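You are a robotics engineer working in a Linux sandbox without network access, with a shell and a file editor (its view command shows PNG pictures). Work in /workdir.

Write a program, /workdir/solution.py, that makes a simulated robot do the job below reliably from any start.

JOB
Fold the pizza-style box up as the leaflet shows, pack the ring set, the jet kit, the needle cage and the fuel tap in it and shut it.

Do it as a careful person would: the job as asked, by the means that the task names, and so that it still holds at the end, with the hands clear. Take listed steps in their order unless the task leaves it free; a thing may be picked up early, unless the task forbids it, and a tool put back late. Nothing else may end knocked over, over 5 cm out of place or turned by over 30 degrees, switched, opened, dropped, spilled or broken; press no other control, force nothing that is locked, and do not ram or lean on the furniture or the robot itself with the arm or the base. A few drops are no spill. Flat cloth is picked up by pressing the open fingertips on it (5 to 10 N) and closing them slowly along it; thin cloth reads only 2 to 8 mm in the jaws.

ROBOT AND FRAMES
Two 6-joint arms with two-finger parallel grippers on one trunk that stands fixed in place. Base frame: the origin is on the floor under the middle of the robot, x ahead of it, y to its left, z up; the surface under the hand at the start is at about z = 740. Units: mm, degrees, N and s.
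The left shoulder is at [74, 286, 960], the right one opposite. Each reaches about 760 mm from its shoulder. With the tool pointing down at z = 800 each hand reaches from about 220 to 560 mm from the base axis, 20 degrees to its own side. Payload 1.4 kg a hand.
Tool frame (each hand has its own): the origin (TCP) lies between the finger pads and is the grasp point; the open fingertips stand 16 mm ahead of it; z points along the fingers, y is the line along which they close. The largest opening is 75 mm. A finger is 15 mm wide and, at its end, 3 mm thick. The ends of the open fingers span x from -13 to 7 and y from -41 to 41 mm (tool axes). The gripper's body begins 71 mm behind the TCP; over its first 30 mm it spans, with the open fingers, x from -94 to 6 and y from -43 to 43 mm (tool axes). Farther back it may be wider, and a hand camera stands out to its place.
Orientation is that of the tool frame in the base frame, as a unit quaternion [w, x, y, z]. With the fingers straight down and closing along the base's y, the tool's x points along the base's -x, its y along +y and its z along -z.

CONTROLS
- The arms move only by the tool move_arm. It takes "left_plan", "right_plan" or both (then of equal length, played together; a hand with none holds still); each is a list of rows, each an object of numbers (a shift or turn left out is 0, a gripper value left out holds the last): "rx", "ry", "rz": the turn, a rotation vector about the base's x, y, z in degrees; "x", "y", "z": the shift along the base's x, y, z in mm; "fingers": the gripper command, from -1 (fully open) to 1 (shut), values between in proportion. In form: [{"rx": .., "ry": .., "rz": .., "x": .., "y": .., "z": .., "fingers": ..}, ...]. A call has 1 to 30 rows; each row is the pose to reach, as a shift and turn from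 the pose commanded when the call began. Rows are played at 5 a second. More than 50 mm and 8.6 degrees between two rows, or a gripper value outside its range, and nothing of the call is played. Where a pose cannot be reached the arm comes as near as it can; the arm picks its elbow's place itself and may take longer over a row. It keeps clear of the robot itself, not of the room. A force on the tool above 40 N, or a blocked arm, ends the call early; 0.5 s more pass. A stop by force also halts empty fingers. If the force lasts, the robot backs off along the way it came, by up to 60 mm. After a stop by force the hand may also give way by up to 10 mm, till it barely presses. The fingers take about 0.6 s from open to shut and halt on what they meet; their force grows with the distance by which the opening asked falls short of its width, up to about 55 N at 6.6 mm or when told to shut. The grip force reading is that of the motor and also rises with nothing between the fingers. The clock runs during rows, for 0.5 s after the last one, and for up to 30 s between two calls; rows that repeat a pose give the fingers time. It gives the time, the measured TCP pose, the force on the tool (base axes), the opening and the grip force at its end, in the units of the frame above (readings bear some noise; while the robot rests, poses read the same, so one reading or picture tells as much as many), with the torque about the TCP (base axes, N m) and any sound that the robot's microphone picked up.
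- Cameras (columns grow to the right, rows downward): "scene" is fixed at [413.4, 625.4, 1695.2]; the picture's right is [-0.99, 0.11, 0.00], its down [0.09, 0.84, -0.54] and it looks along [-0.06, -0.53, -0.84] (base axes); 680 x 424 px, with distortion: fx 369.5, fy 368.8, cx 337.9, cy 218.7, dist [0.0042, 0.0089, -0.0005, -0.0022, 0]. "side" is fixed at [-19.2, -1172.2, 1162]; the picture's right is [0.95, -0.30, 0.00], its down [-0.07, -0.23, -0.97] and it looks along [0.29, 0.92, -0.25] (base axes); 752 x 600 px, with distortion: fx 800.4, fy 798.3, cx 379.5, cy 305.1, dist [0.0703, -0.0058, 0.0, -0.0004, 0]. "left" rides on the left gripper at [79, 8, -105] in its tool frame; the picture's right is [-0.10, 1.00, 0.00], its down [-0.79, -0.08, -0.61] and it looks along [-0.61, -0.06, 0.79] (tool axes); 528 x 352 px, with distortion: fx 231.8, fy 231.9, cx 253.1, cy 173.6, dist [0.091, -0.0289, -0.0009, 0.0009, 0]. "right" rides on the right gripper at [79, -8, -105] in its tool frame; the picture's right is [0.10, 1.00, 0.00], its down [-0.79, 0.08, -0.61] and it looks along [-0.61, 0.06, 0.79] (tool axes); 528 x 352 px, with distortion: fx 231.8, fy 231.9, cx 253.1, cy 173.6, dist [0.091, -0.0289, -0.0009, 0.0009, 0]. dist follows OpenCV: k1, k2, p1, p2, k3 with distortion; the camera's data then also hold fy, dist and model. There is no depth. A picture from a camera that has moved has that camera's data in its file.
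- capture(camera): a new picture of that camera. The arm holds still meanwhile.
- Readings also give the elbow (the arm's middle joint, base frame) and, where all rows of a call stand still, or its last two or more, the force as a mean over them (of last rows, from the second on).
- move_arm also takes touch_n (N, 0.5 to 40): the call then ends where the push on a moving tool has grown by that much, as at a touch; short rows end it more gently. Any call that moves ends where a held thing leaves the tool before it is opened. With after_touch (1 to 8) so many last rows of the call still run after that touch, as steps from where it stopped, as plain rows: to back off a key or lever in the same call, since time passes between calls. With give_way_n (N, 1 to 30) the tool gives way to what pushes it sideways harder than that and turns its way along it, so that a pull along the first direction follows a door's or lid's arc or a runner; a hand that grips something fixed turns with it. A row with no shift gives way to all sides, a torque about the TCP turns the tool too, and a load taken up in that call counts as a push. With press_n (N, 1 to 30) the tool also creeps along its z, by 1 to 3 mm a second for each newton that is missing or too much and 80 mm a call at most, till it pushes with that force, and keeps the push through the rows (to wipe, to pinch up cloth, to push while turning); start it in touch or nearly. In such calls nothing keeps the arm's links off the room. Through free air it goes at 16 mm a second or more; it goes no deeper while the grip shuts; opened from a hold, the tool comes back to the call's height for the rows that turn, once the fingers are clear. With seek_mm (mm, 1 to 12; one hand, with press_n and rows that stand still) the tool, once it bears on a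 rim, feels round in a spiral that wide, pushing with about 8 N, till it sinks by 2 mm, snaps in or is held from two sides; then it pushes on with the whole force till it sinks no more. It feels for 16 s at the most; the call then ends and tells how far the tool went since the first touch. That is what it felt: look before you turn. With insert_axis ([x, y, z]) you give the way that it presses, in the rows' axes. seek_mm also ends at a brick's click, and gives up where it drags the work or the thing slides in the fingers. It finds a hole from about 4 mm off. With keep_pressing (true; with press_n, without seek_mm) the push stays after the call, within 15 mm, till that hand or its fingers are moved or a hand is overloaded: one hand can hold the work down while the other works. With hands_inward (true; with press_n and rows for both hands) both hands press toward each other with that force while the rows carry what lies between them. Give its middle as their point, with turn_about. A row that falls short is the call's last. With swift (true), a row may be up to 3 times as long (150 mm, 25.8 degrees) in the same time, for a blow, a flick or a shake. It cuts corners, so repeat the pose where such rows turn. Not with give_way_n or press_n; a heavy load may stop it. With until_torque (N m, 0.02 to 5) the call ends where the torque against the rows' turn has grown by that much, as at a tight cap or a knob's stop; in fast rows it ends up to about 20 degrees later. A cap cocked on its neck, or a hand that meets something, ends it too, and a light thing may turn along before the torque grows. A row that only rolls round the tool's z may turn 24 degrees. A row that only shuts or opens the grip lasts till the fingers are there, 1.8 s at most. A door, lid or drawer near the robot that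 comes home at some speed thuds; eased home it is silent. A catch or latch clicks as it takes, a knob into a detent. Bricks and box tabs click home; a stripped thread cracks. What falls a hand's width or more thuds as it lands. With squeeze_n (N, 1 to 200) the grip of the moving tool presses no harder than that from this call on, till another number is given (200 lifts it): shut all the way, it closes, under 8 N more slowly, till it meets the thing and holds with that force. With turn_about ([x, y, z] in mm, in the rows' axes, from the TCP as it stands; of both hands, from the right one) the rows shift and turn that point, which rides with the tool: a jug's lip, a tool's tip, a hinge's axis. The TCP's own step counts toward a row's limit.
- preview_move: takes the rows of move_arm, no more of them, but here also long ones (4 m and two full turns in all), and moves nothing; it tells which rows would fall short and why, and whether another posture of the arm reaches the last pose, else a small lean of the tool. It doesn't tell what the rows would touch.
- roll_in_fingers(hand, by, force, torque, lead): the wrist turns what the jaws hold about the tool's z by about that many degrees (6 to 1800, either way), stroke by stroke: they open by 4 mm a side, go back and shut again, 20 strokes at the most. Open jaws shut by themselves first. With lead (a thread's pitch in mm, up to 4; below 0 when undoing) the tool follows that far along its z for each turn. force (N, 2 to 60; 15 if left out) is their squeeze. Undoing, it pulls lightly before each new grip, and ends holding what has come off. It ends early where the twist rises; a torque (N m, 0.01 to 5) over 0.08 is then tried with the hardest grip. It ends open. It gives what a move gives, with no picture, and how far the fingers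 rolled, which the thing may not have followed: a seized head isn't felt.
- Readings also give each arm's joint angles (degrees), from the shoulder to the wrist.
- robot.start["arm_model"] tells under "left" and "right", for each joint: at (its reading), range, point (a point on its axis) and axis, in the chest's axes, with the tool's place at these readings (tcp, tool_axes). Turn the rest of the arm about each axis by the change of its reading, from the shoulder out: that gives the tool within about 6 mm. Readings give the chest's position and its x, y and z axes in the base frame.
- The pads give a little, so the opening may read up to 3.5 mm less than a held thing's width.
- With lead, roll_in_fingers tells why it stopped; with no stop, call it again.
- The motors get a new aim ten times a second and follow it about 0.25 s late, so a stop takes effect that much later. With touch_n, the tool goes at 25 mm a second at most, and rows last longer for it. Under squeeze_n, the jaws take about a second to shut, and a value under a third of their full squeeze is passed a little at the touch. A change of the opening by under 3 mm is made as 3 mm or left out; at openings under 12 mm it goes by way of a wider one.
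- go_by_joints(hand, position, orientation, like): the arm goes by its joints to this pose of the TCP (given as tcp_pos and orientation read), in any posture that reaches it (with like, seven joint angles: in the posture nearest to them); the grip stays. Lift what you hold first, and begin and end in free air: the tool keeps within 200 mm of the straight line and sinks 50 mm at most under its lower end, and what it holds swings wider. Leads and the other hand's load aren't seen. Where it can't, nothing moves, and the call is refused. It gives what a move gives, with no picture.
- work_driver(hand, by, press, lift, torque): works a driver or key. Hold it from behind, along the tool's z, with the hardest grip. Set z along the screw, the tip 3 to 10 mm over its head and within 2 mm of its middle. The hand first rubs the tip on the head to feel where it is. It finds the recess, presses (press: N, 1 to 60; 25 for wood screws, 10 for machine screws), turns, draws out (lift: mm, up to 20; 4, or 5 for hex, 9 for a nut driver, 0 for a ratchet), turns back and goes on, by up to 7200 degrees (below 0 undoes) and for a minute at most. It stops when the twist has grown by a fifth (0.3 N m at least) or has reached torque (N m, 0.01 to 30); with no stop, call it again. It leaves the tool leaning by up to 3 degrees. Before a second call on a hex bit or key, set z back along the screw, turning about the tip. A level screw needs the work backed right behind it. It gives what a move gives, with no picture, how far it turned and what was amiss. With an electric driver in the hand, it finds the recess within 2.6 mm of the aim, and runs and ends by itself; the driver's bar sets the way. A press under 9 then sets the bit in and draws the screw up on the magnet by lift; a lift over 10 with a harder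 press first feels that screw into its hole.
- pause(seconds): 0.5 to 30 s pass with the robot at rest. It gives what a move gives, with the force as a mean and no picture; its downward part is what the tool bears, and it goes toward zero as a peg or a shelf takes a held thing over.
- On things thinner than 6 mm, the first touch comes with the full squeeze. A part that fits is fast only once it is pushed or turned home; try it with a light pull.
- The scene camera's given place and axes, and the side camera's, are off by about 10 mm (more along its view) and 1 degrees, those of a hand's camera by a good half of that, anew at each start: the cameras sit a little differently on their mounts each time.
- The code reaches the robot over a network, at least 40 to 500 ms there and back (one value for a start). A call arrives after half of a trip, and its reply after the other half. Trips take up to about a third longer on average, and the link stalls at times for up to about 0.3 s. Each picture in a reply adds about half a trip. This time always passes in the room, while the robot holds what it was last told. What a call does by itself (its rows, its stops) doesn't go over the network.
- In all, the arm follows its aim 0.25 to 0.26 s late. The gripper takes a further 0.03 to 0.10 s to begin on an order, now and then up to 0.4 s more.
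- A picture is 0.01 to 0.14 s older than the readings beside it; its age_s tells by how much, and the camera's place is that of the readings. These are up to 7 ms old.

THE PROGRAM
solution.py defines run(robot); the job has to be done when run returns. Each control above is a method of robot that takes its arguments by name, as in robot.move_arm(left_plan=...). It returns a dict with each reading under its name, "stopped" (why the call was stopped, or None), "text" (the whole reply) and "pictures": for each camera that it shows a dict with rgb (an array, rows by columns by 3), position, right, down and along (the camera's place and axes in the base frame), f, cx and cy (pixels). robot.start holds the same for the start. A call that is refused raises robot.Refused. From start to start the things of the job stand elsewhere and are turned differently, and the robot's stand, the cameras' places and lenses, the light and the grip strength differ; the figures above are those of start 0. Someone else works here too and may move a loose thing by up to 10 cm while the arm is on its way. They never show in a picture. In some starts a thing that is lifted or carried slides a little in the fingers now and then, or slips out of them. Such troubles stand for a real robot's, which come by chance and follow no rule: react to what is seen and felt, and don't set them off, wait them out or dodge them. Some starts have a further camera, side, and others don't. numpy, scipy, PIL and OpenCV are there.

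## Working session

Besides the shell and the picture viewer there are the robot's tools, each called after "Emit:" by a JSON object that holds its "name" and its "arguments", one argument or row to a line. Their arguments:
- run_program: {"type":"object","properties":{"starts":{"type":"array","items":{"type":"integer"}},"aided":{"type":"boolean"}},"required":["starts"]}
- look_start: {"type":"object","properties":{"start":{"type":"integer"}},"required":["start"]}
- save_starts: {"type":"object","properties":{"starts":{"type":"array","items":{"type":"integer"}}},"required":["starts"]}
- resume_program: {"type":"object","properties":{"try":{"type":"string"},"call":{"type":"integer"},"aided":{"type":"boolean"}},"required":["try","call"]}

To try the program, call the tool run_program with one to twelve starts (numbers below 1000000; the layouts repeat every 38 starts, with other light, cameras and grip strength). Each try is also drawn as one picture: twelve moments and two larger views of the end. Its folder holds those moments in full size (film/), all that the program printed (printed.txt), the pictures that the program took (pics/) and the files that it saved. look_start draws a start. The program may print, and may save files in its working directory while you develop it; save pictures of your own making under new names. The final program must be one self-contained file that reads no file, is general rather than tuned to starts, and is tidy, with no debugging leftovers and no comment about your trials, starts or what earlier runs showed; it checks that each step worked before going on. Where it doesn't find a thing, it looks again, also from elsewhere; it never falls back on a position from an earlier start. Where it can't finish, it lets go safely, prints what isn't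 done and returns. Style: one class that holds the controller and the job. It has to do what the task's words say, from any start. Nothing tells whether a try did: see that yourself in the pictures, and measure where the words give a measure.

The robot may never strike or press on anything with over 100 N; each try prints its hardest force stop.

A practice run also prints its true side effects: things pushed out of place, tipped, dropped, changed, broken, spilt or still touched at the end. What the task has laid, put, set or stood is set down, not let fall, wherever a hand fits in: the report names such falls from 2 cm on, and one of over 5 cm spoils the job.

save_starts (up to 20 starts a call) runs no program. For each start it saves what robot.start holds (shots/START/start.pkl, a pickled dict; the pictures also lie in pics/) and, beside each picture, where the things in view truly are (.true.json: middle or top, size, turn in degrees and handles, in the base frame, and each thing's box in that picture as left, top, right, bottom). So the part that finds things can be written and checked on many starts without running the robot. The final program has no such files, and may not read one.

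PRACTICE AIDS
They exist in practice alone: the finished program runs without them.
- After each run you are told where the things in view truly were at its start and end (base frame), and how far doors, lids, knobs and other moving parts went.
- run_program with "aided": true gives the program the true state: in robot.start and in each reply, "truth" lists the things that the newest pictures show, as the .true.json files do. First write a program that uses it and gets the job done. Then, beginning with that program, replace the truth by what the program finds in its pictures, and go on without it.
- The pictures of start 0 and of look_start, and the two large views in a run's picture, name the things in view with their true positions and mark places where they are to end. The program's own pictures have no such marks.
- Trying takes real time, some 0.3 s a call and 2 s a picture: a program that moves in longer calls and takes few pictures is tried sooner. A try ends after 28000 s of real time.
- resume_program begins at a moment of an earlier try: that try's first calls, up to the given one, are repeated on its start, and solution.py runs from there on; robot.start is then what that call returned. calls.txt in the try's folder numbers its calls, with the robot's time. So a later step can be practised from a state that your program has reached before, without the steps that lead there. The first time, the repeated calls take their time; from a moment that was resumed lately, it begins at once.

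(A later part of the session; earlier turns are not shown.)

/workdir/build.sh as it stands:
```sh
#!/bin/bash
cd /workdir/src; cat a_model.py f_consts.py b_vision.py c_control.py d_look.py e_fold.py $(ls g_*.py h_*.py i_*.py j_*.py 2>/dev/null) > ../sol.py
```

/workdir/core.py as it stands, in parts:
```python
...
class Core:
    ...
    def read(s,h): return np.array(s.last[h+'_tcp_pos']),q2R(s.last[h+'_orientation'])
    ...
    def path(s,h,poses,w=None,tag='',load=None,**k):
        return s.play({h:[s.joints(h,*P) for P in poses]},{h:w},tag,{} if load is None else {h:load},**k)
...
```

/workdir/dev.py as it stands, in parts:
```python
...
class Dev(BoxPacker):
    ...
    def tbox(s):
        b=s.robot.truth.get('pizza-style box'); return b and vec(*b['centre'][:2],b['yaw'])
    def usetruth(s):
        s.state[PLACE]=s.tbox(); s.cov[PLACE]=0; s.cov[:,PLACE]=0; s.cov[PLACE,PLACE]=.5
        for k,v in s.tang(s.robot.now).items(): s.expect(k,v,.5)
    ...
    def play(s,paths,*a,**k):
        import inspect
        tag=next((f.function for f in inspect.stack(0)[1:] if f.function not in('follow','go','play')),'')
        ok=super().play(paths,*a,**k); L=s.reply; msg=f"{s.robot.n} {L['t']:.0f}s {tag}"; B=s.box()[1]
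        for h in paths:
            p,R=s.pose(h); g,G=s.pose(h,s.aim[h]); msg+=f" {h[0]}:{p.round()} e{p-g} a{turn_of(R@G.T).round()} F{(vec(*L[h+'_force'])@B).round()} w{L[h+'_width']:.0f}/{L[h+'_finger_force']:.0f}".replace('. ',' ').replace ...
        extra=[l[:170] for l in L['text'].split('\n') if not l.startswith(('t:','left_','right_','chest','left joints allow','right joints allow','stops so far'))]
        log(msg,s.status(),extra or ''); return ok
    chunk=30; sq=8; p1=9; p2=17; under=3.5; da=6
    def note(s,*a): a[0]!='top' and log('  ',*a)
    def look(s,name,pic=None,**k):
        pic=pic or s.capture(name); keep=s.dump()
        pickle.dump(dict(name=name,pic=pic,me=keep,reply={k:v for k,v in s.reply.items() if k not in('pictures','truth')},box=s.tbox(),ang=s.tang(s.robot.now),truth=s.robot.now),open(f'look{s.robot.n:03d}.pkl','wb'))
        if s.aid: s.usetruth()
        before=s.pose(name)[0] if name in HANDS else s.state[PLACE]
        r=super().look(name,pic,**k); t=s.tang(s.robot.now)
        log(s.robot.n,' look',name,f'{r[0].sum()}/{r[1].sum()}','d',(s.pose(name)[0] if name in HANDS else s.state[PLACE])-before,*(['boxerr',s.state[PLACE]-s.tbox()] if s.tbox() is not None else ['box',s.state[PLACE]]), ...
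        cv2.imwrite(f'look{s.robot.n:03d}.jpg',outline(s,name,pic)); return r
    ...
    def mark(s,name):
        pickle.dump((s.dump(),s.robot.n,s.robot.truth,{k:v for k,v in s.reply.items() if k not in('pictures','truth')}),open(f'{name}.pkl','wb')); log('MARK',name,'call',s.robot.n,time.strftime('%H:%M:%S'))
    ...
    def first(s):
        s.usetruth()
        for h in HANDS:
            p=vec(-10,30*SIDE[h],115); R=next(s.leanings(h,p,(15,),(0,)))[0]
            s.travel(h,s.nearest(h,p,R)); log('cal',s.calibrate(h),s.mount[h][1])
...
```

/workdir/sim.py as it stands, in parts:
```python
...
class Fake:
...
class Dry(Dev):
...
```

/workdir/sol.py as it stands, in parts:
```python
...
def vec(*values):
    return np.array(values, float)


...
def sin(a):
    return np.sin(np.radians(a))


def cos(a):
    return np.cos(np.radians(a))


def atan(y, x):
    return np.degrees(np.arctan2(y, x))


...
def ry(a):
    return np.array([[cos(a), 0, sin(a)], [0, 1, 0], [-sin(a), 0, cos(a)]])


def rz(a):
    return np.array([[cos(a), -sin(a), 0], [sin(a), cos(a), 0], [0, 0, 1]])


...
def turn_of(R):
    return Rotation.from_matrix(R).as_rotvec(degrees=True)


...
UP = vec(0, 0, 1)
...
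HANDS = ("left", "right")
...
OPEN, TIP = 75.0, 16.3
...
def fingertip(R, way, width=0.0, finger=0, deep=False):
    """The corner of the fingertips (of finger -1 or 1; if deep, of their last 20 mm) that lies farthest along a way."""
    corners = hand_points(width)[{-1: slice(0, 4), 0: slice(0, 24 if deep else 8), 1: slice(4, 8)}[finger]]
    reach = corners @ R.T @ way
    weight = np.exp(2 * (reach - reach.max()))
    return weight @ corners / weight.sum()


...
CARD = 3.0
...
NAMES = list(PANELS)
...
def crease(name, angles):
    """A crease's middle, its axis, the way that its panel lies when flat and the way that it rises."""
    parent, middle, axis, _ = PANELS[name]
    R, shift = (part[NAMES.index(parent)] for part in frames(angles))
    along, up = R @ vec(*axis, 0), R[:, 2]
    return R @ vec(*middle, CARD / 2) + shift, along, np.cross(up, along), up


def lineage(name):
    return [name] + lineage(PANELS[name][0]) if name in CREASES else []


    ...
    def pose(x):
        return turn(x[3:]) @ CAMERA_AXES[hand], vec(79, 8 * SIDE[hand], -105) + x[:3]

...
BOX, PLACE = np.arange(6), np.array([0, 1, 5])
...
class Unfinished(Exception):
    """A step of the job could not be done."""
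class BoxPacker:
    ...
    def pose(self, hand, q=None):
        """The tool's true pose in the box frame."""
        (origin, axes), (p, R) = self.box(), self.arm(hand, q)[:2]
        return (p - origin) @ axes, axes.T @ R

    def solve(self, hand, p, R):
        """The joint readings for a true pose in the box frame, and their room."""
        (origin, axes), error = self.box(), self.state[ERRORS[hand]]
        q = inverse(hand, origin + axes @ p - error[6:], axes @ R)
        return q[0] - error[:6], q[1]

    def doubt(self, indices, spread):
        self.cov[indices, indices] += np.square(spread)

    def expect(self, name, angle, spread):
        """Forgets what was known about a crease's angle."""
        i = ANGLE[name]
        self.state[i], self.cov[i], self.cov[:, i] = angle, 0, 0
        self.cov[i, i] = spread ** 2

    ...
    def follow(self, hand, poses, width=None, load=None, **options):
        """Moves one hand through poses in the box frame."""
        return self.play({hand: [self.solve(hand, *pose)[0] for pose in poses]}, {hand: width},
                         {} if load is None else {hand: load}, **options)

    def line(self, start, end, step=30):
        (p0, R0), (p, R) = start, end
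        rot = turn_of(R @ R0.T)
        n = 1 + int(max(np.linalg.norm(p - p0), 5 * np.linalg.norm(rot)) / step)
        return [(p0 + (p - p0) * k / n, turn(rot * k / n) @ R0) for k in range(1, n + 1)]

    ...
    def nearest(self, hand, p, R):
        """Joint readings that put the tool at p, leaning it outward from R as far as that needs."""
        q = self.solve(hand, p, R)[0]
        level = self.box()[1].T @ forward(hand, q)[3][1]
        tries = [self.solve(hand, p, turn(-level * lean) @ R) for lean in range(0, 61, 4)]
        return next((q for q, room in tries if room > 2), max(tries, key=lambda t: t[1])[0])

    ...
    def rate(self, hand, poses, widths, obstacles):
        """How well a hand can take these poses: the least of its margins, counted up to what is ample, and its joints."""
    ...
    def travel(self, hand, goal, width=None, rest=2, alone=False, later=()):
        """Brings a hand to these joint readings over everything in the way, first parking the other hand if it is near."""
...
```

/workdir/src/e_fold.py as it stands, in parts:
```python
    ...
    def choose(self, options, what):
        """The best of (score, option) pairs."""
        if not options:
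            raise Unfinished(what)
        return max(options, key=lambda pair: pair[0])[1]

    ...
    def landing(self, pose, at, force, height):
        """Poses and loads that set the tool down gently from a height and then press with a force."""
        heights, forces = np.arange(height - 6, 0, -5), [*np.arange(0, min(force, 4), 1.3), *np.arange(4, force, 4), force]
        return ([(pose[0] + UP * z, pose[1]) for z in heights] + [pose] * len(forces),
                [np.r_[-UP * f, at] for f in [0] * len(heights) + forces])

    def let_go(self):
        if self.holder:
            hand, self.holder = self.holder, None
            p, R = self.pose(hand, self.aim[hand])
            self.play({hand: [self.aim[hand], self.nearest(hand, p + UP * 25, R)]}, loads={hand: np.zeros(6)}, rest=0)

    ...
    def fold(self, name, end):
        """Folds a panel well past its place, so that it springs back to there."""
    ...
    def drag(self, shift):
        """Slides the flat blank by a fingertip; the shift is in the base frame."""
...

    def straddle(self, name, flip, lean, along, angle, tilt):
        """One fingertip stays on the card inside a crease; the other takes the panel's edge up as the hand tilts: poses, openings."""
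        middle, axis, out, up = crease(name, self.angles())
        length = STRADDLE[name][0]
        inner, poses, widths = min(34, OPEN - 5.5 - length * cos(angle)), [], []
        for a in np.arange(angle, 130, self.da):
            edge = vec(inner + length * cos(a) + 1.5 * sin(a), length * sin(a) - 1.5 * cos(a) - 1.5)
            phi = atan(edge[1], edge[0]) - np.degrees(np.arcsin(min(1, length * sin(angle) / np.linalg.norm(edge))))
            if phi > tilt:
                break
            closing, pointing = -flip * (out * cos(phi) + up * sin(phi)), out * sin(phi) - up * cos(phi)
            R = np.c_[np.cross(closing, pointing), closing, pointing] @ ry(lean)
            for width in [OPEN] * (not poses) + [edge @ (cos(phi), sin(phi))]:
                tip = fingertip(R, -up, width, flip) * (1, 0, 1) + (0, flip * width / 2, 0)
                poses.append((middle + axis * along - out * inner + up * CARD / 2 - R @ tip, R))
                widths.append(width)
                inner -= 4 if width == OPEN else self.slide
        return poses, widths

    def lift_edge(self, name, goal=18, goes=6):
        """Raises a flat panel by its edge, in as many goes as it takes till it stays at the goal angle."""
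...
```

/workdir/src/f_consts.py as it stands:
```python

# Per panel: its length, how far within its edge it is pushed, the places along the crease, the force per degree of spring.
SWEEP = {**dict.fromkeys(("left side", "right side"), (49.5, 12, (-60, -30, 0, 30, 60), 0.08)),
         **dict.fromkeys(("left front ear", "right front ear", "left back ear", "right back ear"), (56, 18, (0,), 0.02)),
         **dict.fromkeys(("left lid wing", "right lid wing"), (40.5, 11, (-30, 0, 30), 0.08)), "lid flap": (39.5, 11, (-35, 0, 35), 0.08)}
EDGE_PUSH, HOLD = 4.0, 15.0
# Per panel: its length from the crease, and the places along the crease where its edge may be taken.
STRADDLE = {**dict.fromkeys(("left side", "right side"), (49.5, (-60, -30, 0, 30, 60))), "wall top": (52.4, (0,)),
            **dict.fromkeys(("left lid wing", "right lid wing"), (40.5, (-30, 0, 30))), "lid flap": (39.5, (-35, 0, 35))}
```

```bash
cd /workdir
sed -i 's/chunk=30; sq=8; p1=9; p2=17; under=3.5; da=6/chunk=30; sq=16; p1=16; p2=24; under=3; da=6; slide=0/' dev.py
cat > solution.py <<'E'
import sys; sys.path.insert(0,'/workdir')
from dev import *
def run(robot):
    s=Dev(robot); s.leaflet=(vec(575,220,740) if abs(s.tbox()[2]-10)<3 else vec(750,160,740)),rz(-7)@ry(36),(vec(0,-210,0),vec(150,210,330))
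    s.first(); s.mark('cal')
    s.drag(vec(385,0)-s.state[:2]); s.mark('d')
    s.lift_edge('right side',12); s.mark('rs0'); s.fold('right side',152); s.mark('rs')
    s.drag(vec(425,0)-s.state[:2]); s.mark('d2')
    s.lift_edge('left side',12); s.mark('ls0'); s.fold('left side',152); s.mark('ls')
E
python3 sim.py 7 | tail -40
```

```text
15 drag right 18 [-5. -46. 80.] [43. 43. 82. 41. 88. 8.] room 16 gap 232 clr 21
MARK d
choose reach the right side's edge 27 17.4 left -1 0 -60 36
18 travel right 12 [-153. -379. 190.] [-23. -6. 120. 51. 84. -22.] room 24 gap 278 clr 86
22 travel left 13 [105. 59. 34.] [32. 67. 48. 67. 88. -48.] room 4 gap 358 clr 34
25 lift_edge left 12 [106. 59. 18.] [31. 69. 49. 65. 88. -49.] room 7 gap 371 clr 18
28 lift_edge left 10 [86. 59. 34.] [42. 45. 100. 12. 116. -43.] room 7 gap 324 clr 20
30 lift_edge left 7 [105. 59. 34.] [32. 67. 48. 67. 88. -48.] room 7 gap 325 clr 18
MARK rs0
strokes [121, 116]
choose reach the right side with both hands 104 29.9 left [-49. -23. 19.] 68 328
34 travel right 17 [-49. -23. 35.] [28. 32. 132. -9. 68. 90.] room 28 gap 66 clr 33
37 team right 10 [-49. -23. 19.] [28. 35. 132. -13. 68. 90.] room 28 gap 71 clr 17
fold right side left -60 [[-0.03, 1.0, 0.03], [0.88, 0.04, -0.47], [-0.47, 0.01, -0.88]]
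40 travel left 9 [149. 57. 34.] [22. 54. 74. 35. 68. -53.] room 4 gap 84 clr 10
44 fold left 16 [56. 62. 38.] [28. 38. 103. 19. 70. -46.] room 20 gap 68 clr -4
46 fold left 7 [100. 57. 105.] [25. 38. 85. 38. 69. -49.] room 26 gap 68 clr 21
MARK rs
48 let_go right 2 [-49. -23. 44.] [28. 30. 132. -7. 68. 90.] room 28 gap 101 clr 17
choose slide the blank 585 10.3 left [-0. 54. 19.]
52 travel right 17 [-153. -379. 190.] [-23. -6. 120. 51. 84. -22.] room 28 gap 91 clr 63
54 travel left 6 [-0. 54. 35.] [42. 47. 86. 47. 90. -41.] room 24 gap 300 clr 20
58 drag left 16 [39. 47. 79.] [39. 50. 70. 60. 90. -44.] room 18 gap 311 clr 21
MARK d2
choose reach the left side's edge 49 17.9 left 1 0 60 36
61 travel left 7 [-105. 59. 34.] [50. 40. 100. 39. 92. -30.] room 18 gap 278 clr 34
64 lift_edge left 12 [-106. 59. 18.] [51. 42. 101. 36. 92. -29.] room 33 gap 294 clr 18
67 lift_edge left 10 [-86. 59. 34.] [38. 66. 59. 80. 65. -48.] room 8 gap 297 clr 20
69 lift_edge left 7 [-105. 59. 34.] [50. 40. 100. 39. 92. -30.] room 9 gap 292 clr 18
MARK ls0
strokes [81, 58]
choose reach the left side with both hands 75 32.1 right [44. 59. 20.] 66 354
72 travel left 10 [44. 59. 36.] [26. 39. 104. 8. 73. -19.] room 31 gap 278 clr 25
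75 team left 10 [44. 59. 20.] [26. 42. 104. 5. 73. -19.] room 35 gap 399 clr 20
fold left side right -30 [[-0.02, -0.96, 0.28], [-0.8, 0.19, 0.58], [-0.6, -0.21, -0.77]]
79 travel right 15 [-149. -34. 27.] [42. 19. 149. -23. 70. -45.] room 26 gap 125 clr 6
83 fold right 16 [-60. -34. 36.] [34. 28. 129. -9. 66. -52.] room 26 gap 66 clr -4
85 fold right 7 [-102. -42. 98.] [36. 10. 135. 2. 67. -50.] room 36 gap 66 clr 21
MARK ls
 15.538670778274536
```

Emit:
{"name": "run_program", "arguments": {
  "starts": [7,3],
  "aided": true
}}

```text
start 7: the program ran to its end; ended at 114 s after 40 calls; force stops 0; side effects: po box back is still touched; picture: runs/026_start7/film.png
truly, at the start (base frame, mm): pizza-style box middle [380.0, 66.0, 741.0], turned 10.0 degrees; ring set middle [274.0, -379.0, 749.0], turned 7.0 degrees; pizza-style box inside top [379.0, 67.0, 743.0], turned 10.0 degrees; jet kit middle [302.0, -273.0, 750.0], turned 102.0 degrees; needle cage middle [389.0, -245.0, 750.0], turned -100.0 degrees; fuel tap middle [463.0, -367.0, 750.0], turned -101.0 degrees; pizza-style box left side middle [270.0, 47.0, 741.0], turned to 0.0 degrees (shut 90.0, open 0.0); pizza-style box left front ear middle [289.0, -69.0, 741.0], turned to -0.0 degrees (shut 90.0, open 0.0); pizza-style box front wall middle [399.0, -49.0, 741.0], turned to -0.0 degrees (shut 90.0, open 0.0); pizza-style box wall top middle [403.0, -77.0, 741.0], turned to -0.0 degrees (shut 90.0, open 0.0); pizza-style box inner wall middle [408.0, -104.0, 741.0], turned to 0.0 degrees (shut 90.0, open 0.0); pizza-style box left back ear middle [251.0, 161.0, 741.0], turned to 0.0 degrees (shut 90.0, open 0.0); pizza-style box back wall middle [360.0, 180.0, 741.0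], turned to -0.0 degrees (shut 90.0, open 0.0); pizza-style box right side middle [489.0, 84.0, 741.0], turned to 0.0 degrees (shut 90.0, open 0.0); pizza-style box right front ear middle [508.0, -32.0, 741.0], turned to -0.0 degrees (shut 90.0, open 0.0); pizza-style box right back ear middle [470.0, 198.0, 741.0], turned to 0.0 degrees (shut 90.0, open 0.0)
truly, at the end (base frame, mm): pizza-style box middle [458.0, 0.0, 743.0], turned 15.0 degrees; ring set middle [274.0, -379.0, 749.0], turned 7.0 degrees; pizza-style box inside top [458.0, 2.0, 744.0], turned 15.0 degrees; jet kit middle [302.0, -273.0, 750.0], turned 102.0 degrees; needle cage middle [389.0, -245.0, 750.0], turned -100.0 degrees; fuel tap middle [463.0, -367.0, 750.0], turned -101.0 degrees; pizza-style box back wall middle [428.0, 112.0, 741.0], turned to 0.8 degrees (shut 90.0, open 0.0); pizza-style box right back ear middle [534.0, 140.0, 750.0], turned to 0.9 degrees (shut 90.0, open 0.0); pizza-style box left side middle [352.0, -28.0, 751.0], turned to 19.0 degrees (shut 90.0, open 0.0); pizza-style box left back ear middle [323.0, 84.0, 749.0], turned to 0.2 degrees (shut 90.0, open 0.0); pizza-style box lid middle [400.0, 220.0, 742.0], turned to 0.1 degrees (shut 90.0, open 0.0); pizza-style box right side middle [564.0, 29.0, 751.0], turned to 19.6 degrees (shut 90.0, open 0.0); pizza-style box right lid wing middle [496.0, 249.0, 742.0], turned to 0.1 degrees (shut 90.0, open 0.0); pizza-style box left front ear middle [383.0, -142.0, 753.0], turned to 0.4 degrees (shut 90.0, open 0.0); pizza-style box left lid wing middle [301.0, 197.0, 742.0], turned to 0.0 degrees (shut 90.0, open 0.0); pizza-style box front wall middle [489.0, -112.0, 745.0], turned to 0.3 degrees (shut 90.0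, open 0.0)
truly, parts that move: pizza-style box left side turns from 90 (shut) to 0 (open) degrees: 0 at the start, 0 to 41.1 on the way, 19 at the end; pizza-style box left front ear turns from 90 (shut) to 0 (open) degrees: -0 at the start, -0 to 0.5 on the way, 0.4 at the end; pizza-style box front wall turns from 90 (shut) to 0 (open) degrees: -0 at the start, -0 to 0.6 on the way, 0.3 at the end; pizza-style box wall top turns from 90 (shut) to 0 (open) degrees: -0 at the start, -0.1 to -0 on the way, -0.1 at the end; pizza-style box inner wall turns from 90 (shut) to 0 (open) degrees: 0 at the start, 0 to 0 on the way, -0 at the end; pizza-style box left back ear turns from 90 (shut) to 0 (open) degrees: 0 at the start, 0 to 0.2 on the way, 0.2 at the end; pizza-style box back wall turns from 90 (shut) to 0 (open) degrees: -0 at the start, -0 to 0.8 on the way, 0.8 at the end; pizza-style box right side turns from 90 (shut) to 0 (open) degrees: 0 at the start, 0 to 39.6 on the way, 19.6 at the end

start 3: the program ran to its end; ended at 107 s after 40 calls; force stops 0; side effects: po box back is still touched; picture: runs/026_start3/film.png
truly, at the start (base frame, mm): pizza-style box middle [387.0, 59.0, 741.0], turned 18.0 degrees; ring set middle [549.0, -201.0, 749.0], turned 53.0 degrees; pizza-style box inside top [386.0, 60.0, 743.0], turned 18.0 degrees; jet kit middle [442.0, -275.0, 750.0], turned -79.0 degrees; needle cage middle [357.0, -241.0, 750.0], turned -58.0 degrees; fuel tap middle [695.0, -167.0, 750.0], turned 169.0 degrees; pizza-style box left side middle [281.0, 24.0, 741.0], turned to 0.0 degrees (shut 90.0, open 0.0); pizza-style box left back ear middle [245.0, 135.0, 741.0], turned to 0.0 degrees (shut 90.0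, open 0.0); pizza-style box left front ear middle [317.0, -87.0, 741.0], turned to -0.0 degrees (shut 90.0, open 0.0); pizza-style box back wall middle [351.0, 169.0, 741.0], turned to -0.0 degrees (shut 90.0, open 0.0); pizza-style box front wall middle [423.0, -52.0, 741.0], turned to -0.0 degrees (shut 90.0, open 0.0); pizza-style box inner wall middle [440.0, -104.0, 741.0], turned to -0.0 degrees (shut 90.0, open 0.0); pizza-style box wall top middle [431.0, -78.0, 741.0], turned to -0.0 degrees (shut 90.0, open 0.0); pizza-style box left lid wing middle [219.0, 247.0, 741.0], turned to 0.0 degrees (shut 90.0, open 0.0); pizza-style box right side middle [492.0, 93.0, 741.0], turned to -0.0 degrees (shut 90.0, open 0.0); pizza-style box lid middle [316.0, 275.0, 741.0], turned to -0.0 degrees (shut 90.0, open 0.0)
truly, at the end (base frame, mm): pizza-style box middle [452.0, 3.0, 741.0], turned 23.0 degrees; ring set middle [555.0, -207.0, 749.0], turned 43.0 degrees; pizza-style box inside top [451.0, 5.0, 743.0], turned 23.0 degrees; jet kit middle [442.0, -275.0, 750.0], turned -79.0 degrees; needle cage middle [357.0, -241.0, 750.0], turned -58.0 degrees; fuel tap middle [695.0, -167.0, 750.0], turned 169.0 degrees; pizza-style box back wall middle [407.0, 110.0, 741.0], turned to 0.0 degrees (shut 90.0, open 0.0); pizza-style box right back ear middle [495.0, 147.0, 764.0], turned to -1.1 degrees (shut 90.0, open 0.0); pizza-style box left side middle [351.0, -39.0, 751.0], turned to 21.5 degrees (shut 90.0, open 0.0); pizza-style box lid middle [364.0, 213.0, 742.0], turned to 0.1 degrees (shut 90.0, open 0.0); pizza-style box left back ear middle [306.0, 68.0, 751.0], turned to 0.3 degrees (shut 90.0, open 0.0); pizza-style box right lid wing middle [456.0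, 255.0, 742.0], turned to 0.1 degrees (shut 90.0, open 0.0); pizza-style box right side middle [540.0, 40.0, 765.0], turned to 69.6 degrees (shut 90.0, open 0.0); pizza-style box left front ear middle [396.0, -148.0, 751.0], turned to 0.2 degrees (shut 90.0, open 0.0); pizza-style box left lid wing middle [269.0, 177.0, 742.0], turned to 0.0 degrees (shut 90.0, open 0.0); pizza-style box lid flap middle [323.0, 311.0, 742.0], turned to 0.0 degrees (shut 90.0, open 0.0)
truly, parts that move: pizza-style box left side turns from 90 (shut) to 0 (open) degrees: 0 at the start, 0 to 48.8 on the way, 21.5 at the end; pizza-style box left back ear turns from 90 (shut) to 0 (open) degrees: 0 at the start, 0 to 0.3 on the way, 0.3 at the end; pizza-style box left front ear turns from 90 (shut) to 0 (open) degrees: -0 at the start, -0 to 0.2 on the way, 0.2 at the end; pizza-style box back wall turns from 90 (shut) to 0 (open) degrees: -0 at the start, -0 to 0.3 on the way, 0 at the end; pizza-style box front wall turns from 90 (shut) to 0 (open) degrees: -0 at the start, -0 to 0.4 on the way, 0.1 at the end; pizza-style box inner wall turns from 90 (shut) to 0 (open) degrees: -0 at the start, -0 to -0 on the way, 0 at the end; pizza-style box wall top turns from 90 (shut) to 0 (open) degrees: -0 at the start, -0 to -0 on the way, -0 at the end; pizza-style box left lid wing turns from 90 (shut) to 0 (open) degrees: 0 at the start, 0 to 0 on the way, 0 at the end
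```

```bash
cd /workdir; for r in runs/026*; do echo $r; grep -vE "travel|look|strokes" $r/log.txt | cut -c1-150; done
```

```text
runs/026_start3
start 07:57:32
cal True [78.7 10.2 -105.6]
cal True [87.9 -8.5 -114.5]
MARK cal call 5 07:57:43
choose slide the blank 756 10.2 right [1. 22. 20.]
7 15s drag r:[-12 -35 87] e[7.1 -0.6 6.8] a[1 -1 0] F[-1 0 -3] w0/45 | 382 -1 17
MARK d call 8 07:57:53
choose reach the right side's edge 27 17.4 left -1 0 -60 36
12 27s lift_edge l:[104 59 17] e[-2.3 0 -0.6] a[0 0 0] F[-5 4 20] w67/3 | 384 0 17
13 30s lift_edge l:[83 62 27] e[-3.6 2.5 -6.5] a[0 1 0] F[1 -2 28] w58/9 | 385 1 17 RS=48
14 32s lift_edge l:[105 60 33] e[0.4 1 -0.2] a[0 0 0] F[-9 9 1] w75/0 | 385 0 17 RS=19
MARK rs0 call 15 07:58:19
choose reach the right side with both hands 116 32.5 left [-51. -58. 18.] 63 247
17 45s team r:[-55 -59 12] e[-4 -1.3 -6.6] a[-1 0 1] F[-1 2 16] w0/45 | 385 0 17
fold right side left 0 [[-0.93, -0.36, -0.06], [-0.3, 0.83, -0.47], [0.22, -0.41, -0.88]]
20 54s fold l:[69 5 35] e[7.1 -1.8 0.2] a[-1 -2 0] F[7 -1 9] w0/43 | 383 0 17 RS=136 RFE=-3 RBE=-3
21 57s fold l:[106 0 107] e[3.2 -0.5 4.6] a[-1 -1 0] F[-1 0 -2] w0/44 | 383 0 17 RS=70 RFE=-1 RBE=-1
MARK rs call 22 07:59:02
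23 59s let_go r:[-41 -59 48] e[8.5 -0.7 4.9] a[0 -2 0] F[-1 -2 -2] w0/45 | 383 0 17
choose slide the blank 576 9.4 left [3. 56. 20.]
25 66s drag l:[51 40 88] e[7.5 -3 8 ] a[-2 -1 0] F[0 0 -2] w0/43 | 431 -1 18
MARK d2 call 26 07:59:15
choose reach the left side's edge 63 17.4 left 1 0 60 36
30 78s lift_edge l:[-108 60 16] e[-1.7 0.6 -1.9] a[0 1 1] F[3 -2 17] w68/7 | 428 -2 18
31 81s lift_edge l:[-90 60 30] e[-3.5 1 -3.7] a[0 1 0] F[-2 1 29] w56/8 | 428 -2 18 LS=49
32 83s lift_edge l:[-106 58 33] e[-1.7 -1.2 -0.8] a[0 0 0] F[3 -6 -3] w75/0 | 431 -1 18 LS=20
MARK ls0 call 33 07:59:39
choose reach the left side with both hands 77 32.1 right [44. 119. 20.] 61 354
35 95s team l:[38 123 14] e[-6.4 4.7 -5.6] a[1 0 -1] F[0 1 22] w0/44 | 431 -1 18
fold left side right 30 [[-0.06, -0.95, 0.3], [-0.79, 0.23, 0.56], [-0.6, -0.21, -0.77]]
38 104s fold r:[-118 9 14] e[-57.2 -17.4 -21.7] a[-3 13 0] F[-18 -6 16] w0/46 | 452 3 23 LS=13
39 106s fold r:[-98 19 103] e[3.8 0.6 5.1] a[0 -1 -1] F[0 -1 -3] w0/46 | 452 3 23 LS=22
MARK ls call 40 08:00:20
runs/026_start7
start 07:57:33
cal True [74.4 9.2 -106.3]
cal True [82.1 -6.9 -107.4]
MARK cal call 5 07:57:45
choose slide the blank 768 10.2 right [0. 22. 20.]
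7 18s drag r:[0 -42 88] e[6 2.1 8.1] a[1 -1 0] F[-2 0 -3] w0/39 | 383 10 9
MARK d call 8 07:57:57
choose reach the right side's edge 29 17.4 left -1 0 -60 36
12 30s lift_edge l:[104 64 16] e[-2.4 5.2 -2 ] a[2 0 0] F[-10 5 21] w66/0 | 385 11 9
13 34s lift_edge l:[88 67 24] e[1.7 7.6 -9.4] a[0 -1 2] F[5 -2 22] w45/16 | 383 10 9 RS=40
14 37s lift_edge l:[105 61 34] e[0.5 1.2 0.1] a[0 0 0] F[-11 9 1] w75/0 | 378 8 9 RS=18
MARK rs0 call 15 07:58:28
choose reach the right side with both hands 108 30.1 left [-49. -24. 19.] 63 328
17 50s team r:[-51 -28 13] e[-2.5 -4.7 -6.3] a[-2 0 1] F[-2 -1 20] w0/39 | 378 8 9
fold right side left -60 [[-0.05, 1.0, 0.04], [0.88, 0.06, -0.47], [-0.47, 0.01, -0.88]]
20 59s fold l:[19 80 20] e[-37.2 18 -18.1] a[4 8 1] F[5 -1 8] w0/43 | 378 8 9
21 61s fold l:[104 55 109] e[4.3 -2 4.5] a[-1 -1 0] F[-1 0 -3] w0/42 | 378 8 9
MARK rs call 22 07:59:07
23 64s let_go r:[-41 -20 48] e[8.1 3.2 3.8] a[1 -2 0] F[-1 -1 -3] w0/39 | 378 8 9
choose slide the blank 599 10.3 left [-0. 54. 19.]
26 76s drag l:[55 38 89] e[9.6 -0.9 9.6] a[-1 -2 -1] F[-1 0 -3] w0/42 | 436 -3 10
MARK d2 call 27 07:59:24
choose reach the left side's edge 49 16.4 left 1 -10 30 36
30 83s lift_edge l:[-106 30 17] e[-0.5 2.6 -1.2] a[0 1 0] F[4 0 19] w67/2 | 435 -3 10
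31 87s lift_edge l:[-94 31 30] e[-8.4 3.3 -4.4] a[0 2 -1] F[-1 -1 26] w47/5 | 436 -2 10 LS=41
32 89s lift_edge l:[-107 25 34] e[-2.3 -1.7 -0.4] a[0 0 0] F[5 -6 -2] w75/0 | 437 -2 10 LS=15
MARK ls0 call 33 07:59:50
choose reach the left side with both hands 84 34.0 right [49. 114. 19.] 62 340
35 102s team l:[49 114 16] e[0.1 -0.5 -3.4] a[0 0 -1] F[-2 1 21] w0/44 | 437 -2 10
fold left side right 30 [[-0.02, -0.89, 0.45], [-0.91, 0.2, 0.35], [-0.41, -0.41, -0.82]]
38 111s fold r:[-119 9 17] e[-57.5 -20.4 -19.3] a[-5 12 2] F[-22 -8 21] w0/38 | 458 0 15 LS=10 RS=21
39 114s fold r:[-101 26 105] e[4.4 3.9 6.2] a[1 -1 0] F[2 -1 -3] w0/39 | 458 0 15 t1 LS=19
MARK ls call 40 08:00:33
```

```bash
cd /workdir
python3 - <<'E'
t=open('src/e_fold.py').read()
i=t.index("    def straddle(")
t=t[:i]+'''    def straddle(self, name, flip, lean, along, start, end, tilt):
        """The poses, openings and angles by which one finger folds a panel while the other stands on the card inside its crease."""
        middle, axis, out, up = crease(name, self.angles())
        strip, ahead, length, _ = STRADDLE[name]

        def edge(a, reach=length):
            b = 0.6 * a + ahead
            return vec(strip * cos(b) + reach * cos(a) + 1.5 * sin(a), strip * sin(b) + reach * sin(a) - 1.5 * cos(a) - 1.5)

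        inner, first = min(52, OPEN - 5.5 - edge(start)[0]), -2.4 if edge(start)[1] < 8 else 0
        steps, inner = [(first, OPEN, inner, start)], inner - 3
        overlap, reach = min(22, (edge(start) + (inner, 0)) @ (-sin(first), cos(first))), None
        for a in np.linspace(start, end, 2 + int((end - start) / (6 if first else 8))):
            at = edge(a, reach or length) + (inner, 0)
            phi = atan(at[1], at[0])
            if reach is None:
                phi = min(phi - np.degrees(np.arcsin(min(1, overlap / np.linalg.norm(at)))), first + a - start) if a < 90 else tilt
                if phi > tilt + 2 and overlap < 12 or a > tilt + 98 and inner < 30:
                    break
                phi = min(phi, tilt, first + a - start)
                if a > phi + 90:
                    reach = length - at @ (-sin(phi), cos(phi)) / sin(a - phi)
                    at = edge(a, reach) + (inner, 0)
            steps.append((phi, at @ (cos(phi), sin(phi)), inner, a))
        poses = []
        for phi, width, inner, _ in steps:
            closing, pointing = -flip * (out * cos(phi) + up * sin(phi)), out * sin(phi) - up * cos(phi)
            R = np.c_[np.cross(closing, pointing), closing, pointing] @ ry(lean)
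            tip = fingertip(R, -up, width, flip) * (1, 0, 1) + (0, flip * width / 2, 0)
            poses.append((middle + axis * along - out * inner + up * (CARD / 2 + 3 * max(0, sin(phi))) - R @ tip, R))
        return poses, [step[1] for step in steps], [step[3] for step in steps]

    def fold_flat(self, name, goal, goes=8):
        """Folds a panel that hangs on a flat one, in as many goes as it takes till it stays at the goal angle."""
        shares = {name: 0.6, "inner wall": 0.4} if name == "wall top" else {name: 1}
        end, moved = (goal + 9 * len(shares)) / 0.6, [n for n in NAMES if name in lineage(n)]
        for _ in range(goes):
            start = sum(self.angles()[n] for n in shares)
            if start > goal - 5:
                return
            options, obstacles = [], {}
            for hand, flip, lean, along in product(HANDS, (-1, 1), (-20, -10, 0, 10, 20, 35), STRADDLE[name][3]):
                for tilt in (40, 33, 26):
                    poses, widths, angles = self.straddle(name, flip, lean, along, start, end, tilt)
                    picks = 0, len(poses) // 2, -1
                    for a in (angles[i] for i in picks if angles[i] not in obstacles):
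                        obstacles[a] = self.obstacles({n: a * share for n, share in shares.items()}, moved)
                    score, path = self.rate(hand, [poses[i] for i in picks], [widths[i] for i in picks], [obstacles[angles[i]] for i in picks])
                    if score > 0:
                        away = abs(path[0] - self.aim[hand]).max()
                        options.append((min(score, 8) + tilt / 3 - abs(lean) / 6 - abs(along) / 100 - min(away, 40) / 20, (hand, flip, lean, along, tilt)))
                        break
            hand, flip, lean, along, tilt = self.choose(options, f"reach the {name}")
            self.let_go()
            poses, _, _ = self.straddle(name, flip, lean, along, start, end, tilt)
            p, R = poses[0]
            if np.linalg.norm(self.pose(hand)[0] - p - UP * 20) > 55 or start < 12 or np.linalg.norm(turn_of(self.pose(hand)[1] @ R.T)) > 8:
                self.travel(hand, self.nearest(hand, p + UP * 16, R), OPEN, later=[self.solve(hand, *poses[-1])[0]])
                self.look(hand)
            start = sum(self.angles()[n] for n in shares)
            poses, widths, angles = self.straddle(name, flip, lean, along, start, end, tilt)
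            tip, flat = fingertip(R, -UP) * (1, 0, 1), angles[-1] < 70
            down, loads = self.landing(poses[0], tip + (0, flip * (10 if flat else 30), 0), 16, 16)
            down, loads = self.lead_in(hand, down, loads)
            press = [np.r_[-UP * 24, tip + (0, flip * w / 2, 0)] for w in widths[1:]]
            if flat:
                self.follow(hand, down + [poses[1]] * 2, [OPEN] * len(down) + [widths[1] - 2], loads, rest=0)
                self.follow(hand, [poses[1]] * 2 + poses[2:], 0, [np.r_[-UP * 24, tip + (0, flip * y, 0)] for y in (12, 20)] + press[1:],
                            rest=0, squeeze_n=16)
            else:
                self.follow(hand, down + poses[1:2] + poses[1:], [OPEN] * len(down) + [w - 2 for w in widths[1:2] + widths[1:]],
                            loads + press[:1] + press, **self.cap)
            (p, R), width = poses[-1], widths[-1]
            opening = np.linspace(width, OPEN, 2 + int((OPEN - width) / 15))[1:]
            back = [(p + R @ (0, flip * (width - w) / 2, 0), R) for w in (*opening, OPEN)]
            press = [np.r_[-UP * 12, tip + (0, flip * w / 2, 0)] for w in (*opening, OPEN)]
            rest = max(start, 0.6 * angles[-1] - 9 * len(shares))
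            p, R = self.straddle(name, flip, lean, along, rest, max(end, rest + 10), tilt)[0][0]
            lifted = back[-1][0] + UP * 14, back[-1][1]
            self.follow(hand, back + [lifted] + self.line(lifted, (p + UP * (16 + 40 * sin(rest)), R), 40), [*opening, OPEN],
                        press + [np.zeros(6)], free=True, squeeze_n=200)
            self.doubt(PLACE, (5, 5, 1.5))
            for n, share in shares.items():
                self.expect(n, rest * share, 12)
            self.look(hand)
        raise Unfinished(f"fold the {name}")

    def lead_in(self, hand, poses, loads):
        """Puts the way from where the hand is before these poses and loads."""
        here, (p, R) = self.pose(hand, self.aim[hand]), poses[0]
        if here[0][2] - p[2] < 12:
            return poses, loads
        lead = [(vec(*p[:2], here[0][2] - 5), R)]
        lead += self.line(lead[0], (p + UP * 6, R), 16)
        return lead + poses, [np.zeros(6)] * len(lead) + loads
'''
open('src/e_fold.py','w').write(t)
t=open('src/f_consts.py').read()
i=t.index("# Per panel: its length from")
t=t[:i]+'''# Per panel: the width of a strip before it and how far that leads, its length, and the places along the crease where it may be taken.
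STRADDLE = {**dict.fromkeys(("left side", "right side"), (0, 0, 49.5, (-60, -30, 0, 30, 60))), "wall top": (6.8, 0, 45.6, (-20, 0, 20)),
            "front wall": (8, 40, 49, (-20, -10, 0, 10, 20)), "lid flap": (0, 0, 39.5, (-35, 0, 35)),
            **dict.fromkeys(("left lid wing", "right lid wing"), (0, 0, 40.5, (-30, 0, 30)))}
'''
open('src/f_consts.py','w').write(t)
E
./build.sh; sed -i 's/chunk=30; sq=16.*/chunk=30; cap={}/' dev.py
cat > t_str.py <<'E'
from sim import *
s=Dry(Fake(7)); s.usetruth()
for n,st,en in (('right side',0,152),('right side',21,152),('right side',40,152),('right side',66,152),('wall top',10,180),('wall top',55,180),('front wall',0,80),('front wall',18,80),('lid flap',24,130)):
    P,w,a=s.straddle(n,1,0,0,st,en,36); out=crease(n,s.angles())[2]
    print(n,st,'\n a',np.round(a),'\n w',np.round(w),'\n phi',np.round([atan(R[:,2]@out,-R[2,2]) for p,R in P]))
E
cd /tmp && PYTHONPATH=/workdir python3 /workdir/t_str.py
```

```text
Traceback (most recent call last):
  File "/workdir/t_str.py", line 1, in <module>
    from sim import *
  File "/workdir/sim.py", line 2, in <module>
    from dev import *
  File "/workdir/dev.py", line 1, in <module>
    from sol import *
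  File "/workdir/sol.py", line 8, in <module>
    import cv2
ModuleNotFoundError: No module named 'cv2'
```

```bash
cd /workdir; python3 t_str.py; rm -f log.txt
```

```text
right side 0 
 a [ 0.  0.  6. 12. 18. 23. 29. 35. 41. 47. 53.] 
 w [75. 67. 66. 66. 66. 65. 65. 64. 63. 62. 61.] 
 phi [-2. -2.  2.  6. 11. 15. 20. 24. 28. 33. 36.]
right side 21 
 a [ 21.  21.  29.  36.  44.  52.  60.  67.  75.  83.  90.  98. 106. 113. 121. 129. 137. 144. 152.] 
 w [75. 66. 66. 64. 63. 61. 60. 57. 55. 50. 45. 40. 34. 27. 21. 16. 14. 13. 11.] 
 phi [ 0.  0.  5. 11. 16. 22. 27. 33. 36. 36. 36. 36. 36. 36. 36. 36. 36. 35. 32.]
right side 40 
 a [ 40.  40.  47.  55.  62.  70.  77.  85.  92. 100. 107. 115. 122. 130. 137. 145. 152.] 
 w [75. 66. 66. 65. 63. 60. 57. 54. 50. 45. 39. 33. 26. 22. 20. 17. 15.] 
 phi [ 0.  0.  7. 15. 19. 24. 28. 33. 36. 36. 36. 36. 36. 36. 36. 34. 32.]
right side 66 
 a [ 66.  66.  74.  82.  89.  97. 105. 113. 121. 129. 136. 144. 152.] 
 w [75. 66. 66. 64. 62. 59. 55. 48. 42. 36. 32. 28. 25.] 
 phi [ 0.  0.  8. 16. 23. 31. 36. 36. 36. 36. 36. 34. 31.]
wall top 10 
 a [10. 10. 16. 22. 28. 33. 39. 45. 51. 57. 63.] 
 w [75. 66. 66. 65. 65. 64. 63. 63. 62. 60. 59.] 
 phi [-2. -2.  2.  6. 11. 15. 19. 24. 28. 33. 36.]
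wall top 55 
 a [ 55.  55.  63.  71.  78.  86.  94. 102. 110. 118. 125. 133. 141. 149. 157. 164. 172. 180.] 
 w [75. 66. 66. 65. 64. 61. 58. 52. 46. 40. 33. 31. 28. 25. 23. 21. 18. 17.] 
 phi [ 0.  0.  8. 16. 23. 30. 36. 36. 36. 36. 36. 36. 36. 36. 35. 32. 29. 23.]
front wall 0 
 a [ 0.  0.  6. 11. 17. 23. 29. 34. 40. 46.] 
 w [75. 66. 66. 66. 66. 66. 65. 65. 64. 64.] 
 phi [-2. -2.  2.  7. 11. 16. 20. 25. 30. 34.]
front wall 18 
 a [18. 18. 26. 34. 41. 49. 57. 64. 72. 80.] 
 w [75. 66. 66. 65. 64. 63. 62. 60. 57. 52.] 
 phi [ 0.  0.  6. 12. 18. 23. 29. 35. 36. 36.]
lid flap 24 
 a [ 24.  24.  32.  39.  47.  54.  62.  69.  77.  85.  92. 100. 107. 115. 122. 130.] 
 w [75. 66. 65. 64. 62. 60. 58. 56. 53. 50. 46. 42. 37. 32. 27. 23.] 
 phi [ 0.  0.  4.  8. 12. 16. 20. 24. 28. 32. 36. 36. 36. 36. 36. 36.]
```

```bash
cd /workdir; python3 - <<'E'
t=open('src/e_fold.py').read()
t=t.replace("""            phi = atan(at[1], at[0])
            if reach is None:""","""            phi = atan(at[1], at[0])
            if a > tilt + 98 and inner < 30:
                break
            if reach is None:""").replace("if phi > tilt + 2 and overlap < 12 or a > tilt + 98 and inner < 30:","if phi > tilt + 2 and overlap < 12:")
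open('src/e_fold.py','w').write(t)
E
./build.sh
cat > solution.py <<'E'
import sys; sys.path.insert(0,'/workdir')
from dev import *
def run(robot):
    s=Dev(robot); s.leaflet=(vec(575,220,740) if abs(s.tbox()[2]-10)<3 else vec(750,160,740)),rz(-7)@ry(36),(vec(0,-210,0),vec(150,210,330))
    s.first(); s.mark('cal')
    s.drag(vec(385,0)-s.state[:2]); s.mark('d')
    s.fold_flat('right side',84,5); s.mark('rs')
    s.drag(vec(415,0)-s.state[:2]); s.mark('d2')
    s.fold_flat('left side',84,5); s.mark('ls')
E
python3 sim.py 7 | tail -42
```

```text
start 08:06:52
3 travel left 7 [-10. 30. 115.] [34. 22. 106. 36. 90. 0.] room 18 gap 264 clr 106
cal True [79. 8. -105.]
5 travel left 8 [-21. 343. 190.] [-23. -6. 120. 51. 84. -22.] room 37 gap 397 clr 120
8 travel right 11 [-10. -30. 115.] [47. 42. 76. 48. 90. -0.] room 16 gap 246 clr 116
cal True [79. -8. -105.]
MARK cal
choose slide the blank 761 10.1 right [2. 20. 20.]
10 travel right 4 [2. 20. 36.] [49. 57. 66. 42. 90. 14.] room 14 gap 216 clr 37
15 drag right 18 [-5. -46. 80.] [43. 43. 82. 41. 88. 8.] room 16 gap 232 clr 21
MARK d
choose reach the right side 28 18.7 left -1 0 -60 40
18 travel right 12 [-153. -379. 190.] [-23. -6. 120. 51. 84. -22.] room 24 gap 278 clr 86
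22 travel left 13 [105. 59. 34.] [32. 67. 48. 67. 88. -48.] room 4 gap 358 clr 34
25 fold_flat left 12 [103. 59. 18.] [32. 68. 50. 64. 88. -48.] room 8 gap 371 clr 18
28 fold_flat left 11 [83. 59. 36.] [44. 44. 103. 7. 120. -43.] room 8 gap 320 clr 20
30 fold_flat left 8 [101. 59. 51.] [32. 62. 54. 64. 90. -48.] room 10 gap 319 clr 19
choose reach the right side 31 20.5 left -1 0 -60 40
37 fold_flat left 28 [62. 59. 22.] [47. 45. 108. 3. 122. -41.] room 10 gap 317 clr -1
40 fold_flat left 12 [73. 59. 73.] [35. 54. 63. 62. 90. -45.] room 15 gap 317 clr 5
choose reach the right side 38 20.5 left -1 0 -30 40
47 fold_flat left 27 [39. 29. 25.] [50. 47. 99. 16. 119. -35.] room 9 gap 282 clr -1
50 fold_flat left 11 [72. 29. 75.] [37. 61. 51. 69. 90. -43.] room 9 gap 284 clr -1
MARK rs
choose slide the blank 660 10.3 left [0. 54. 19.]
52 travel left 7 [0. 54. 35.] [39. 49. 82. 49. 90. -13.] room 8 gap 312 clr 16
56 drag left 16 [30. 49. 79.] [37. 51. 69. 61. 90. -16.] room 17 gap 329 clr 16
MARK d2
choose reach the left side 41 17.6 left 1 -10 30 40
59 travel left 8 [-105. 27. 34.] [52. 37. 104. 29. 87. -28.] room 17 gap 260 clr 34
62 fold_flat left 12 [-103. 27. 19.] [52. 39. 105. 26. 87. -28.] room 35 gap 274 clr 18
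65 fold_flat left 11 [-83. 27. 37.] [37. 66. 58. 77. 56. -46.] room 11 gap 278 clr 20
68 fold_flat left 8 [-101. 27. 52.] [50. 36. 101. 34. 85. -29.] room 10 gap 269 clr 19
choose reach the left side 32 18.6 left 1 -10 60 40
75 fold_flat left 28 [-61. 58. 23.] [32. 69. 57. 79. 56. -52.] room 9 gap 298 clr -1
78 fold_flat left 12 [-73. 57. 74.] [44. 32. 102. 38. 84. -35.] room 10 gap 299 clr 5
choose reach the left side 28 17.1 left 1 -20 0 40
80 travel left 5 [-73. -0. 36.] [47. 38. 102. 23. 79. -32.] room 32 gap 257 clr 3
86 fold_flat left 23 [-38. -0. 26.] [34. 69. 52. 69. 52. -44.] room 3 gap 270 clr -2
89 fold_flat left 11 [-72. -0. 76.] [47. 34. 99. 31. 79. -32.] room 11 gap 259 clr 0
MARK ls
 7.019039154052734
```

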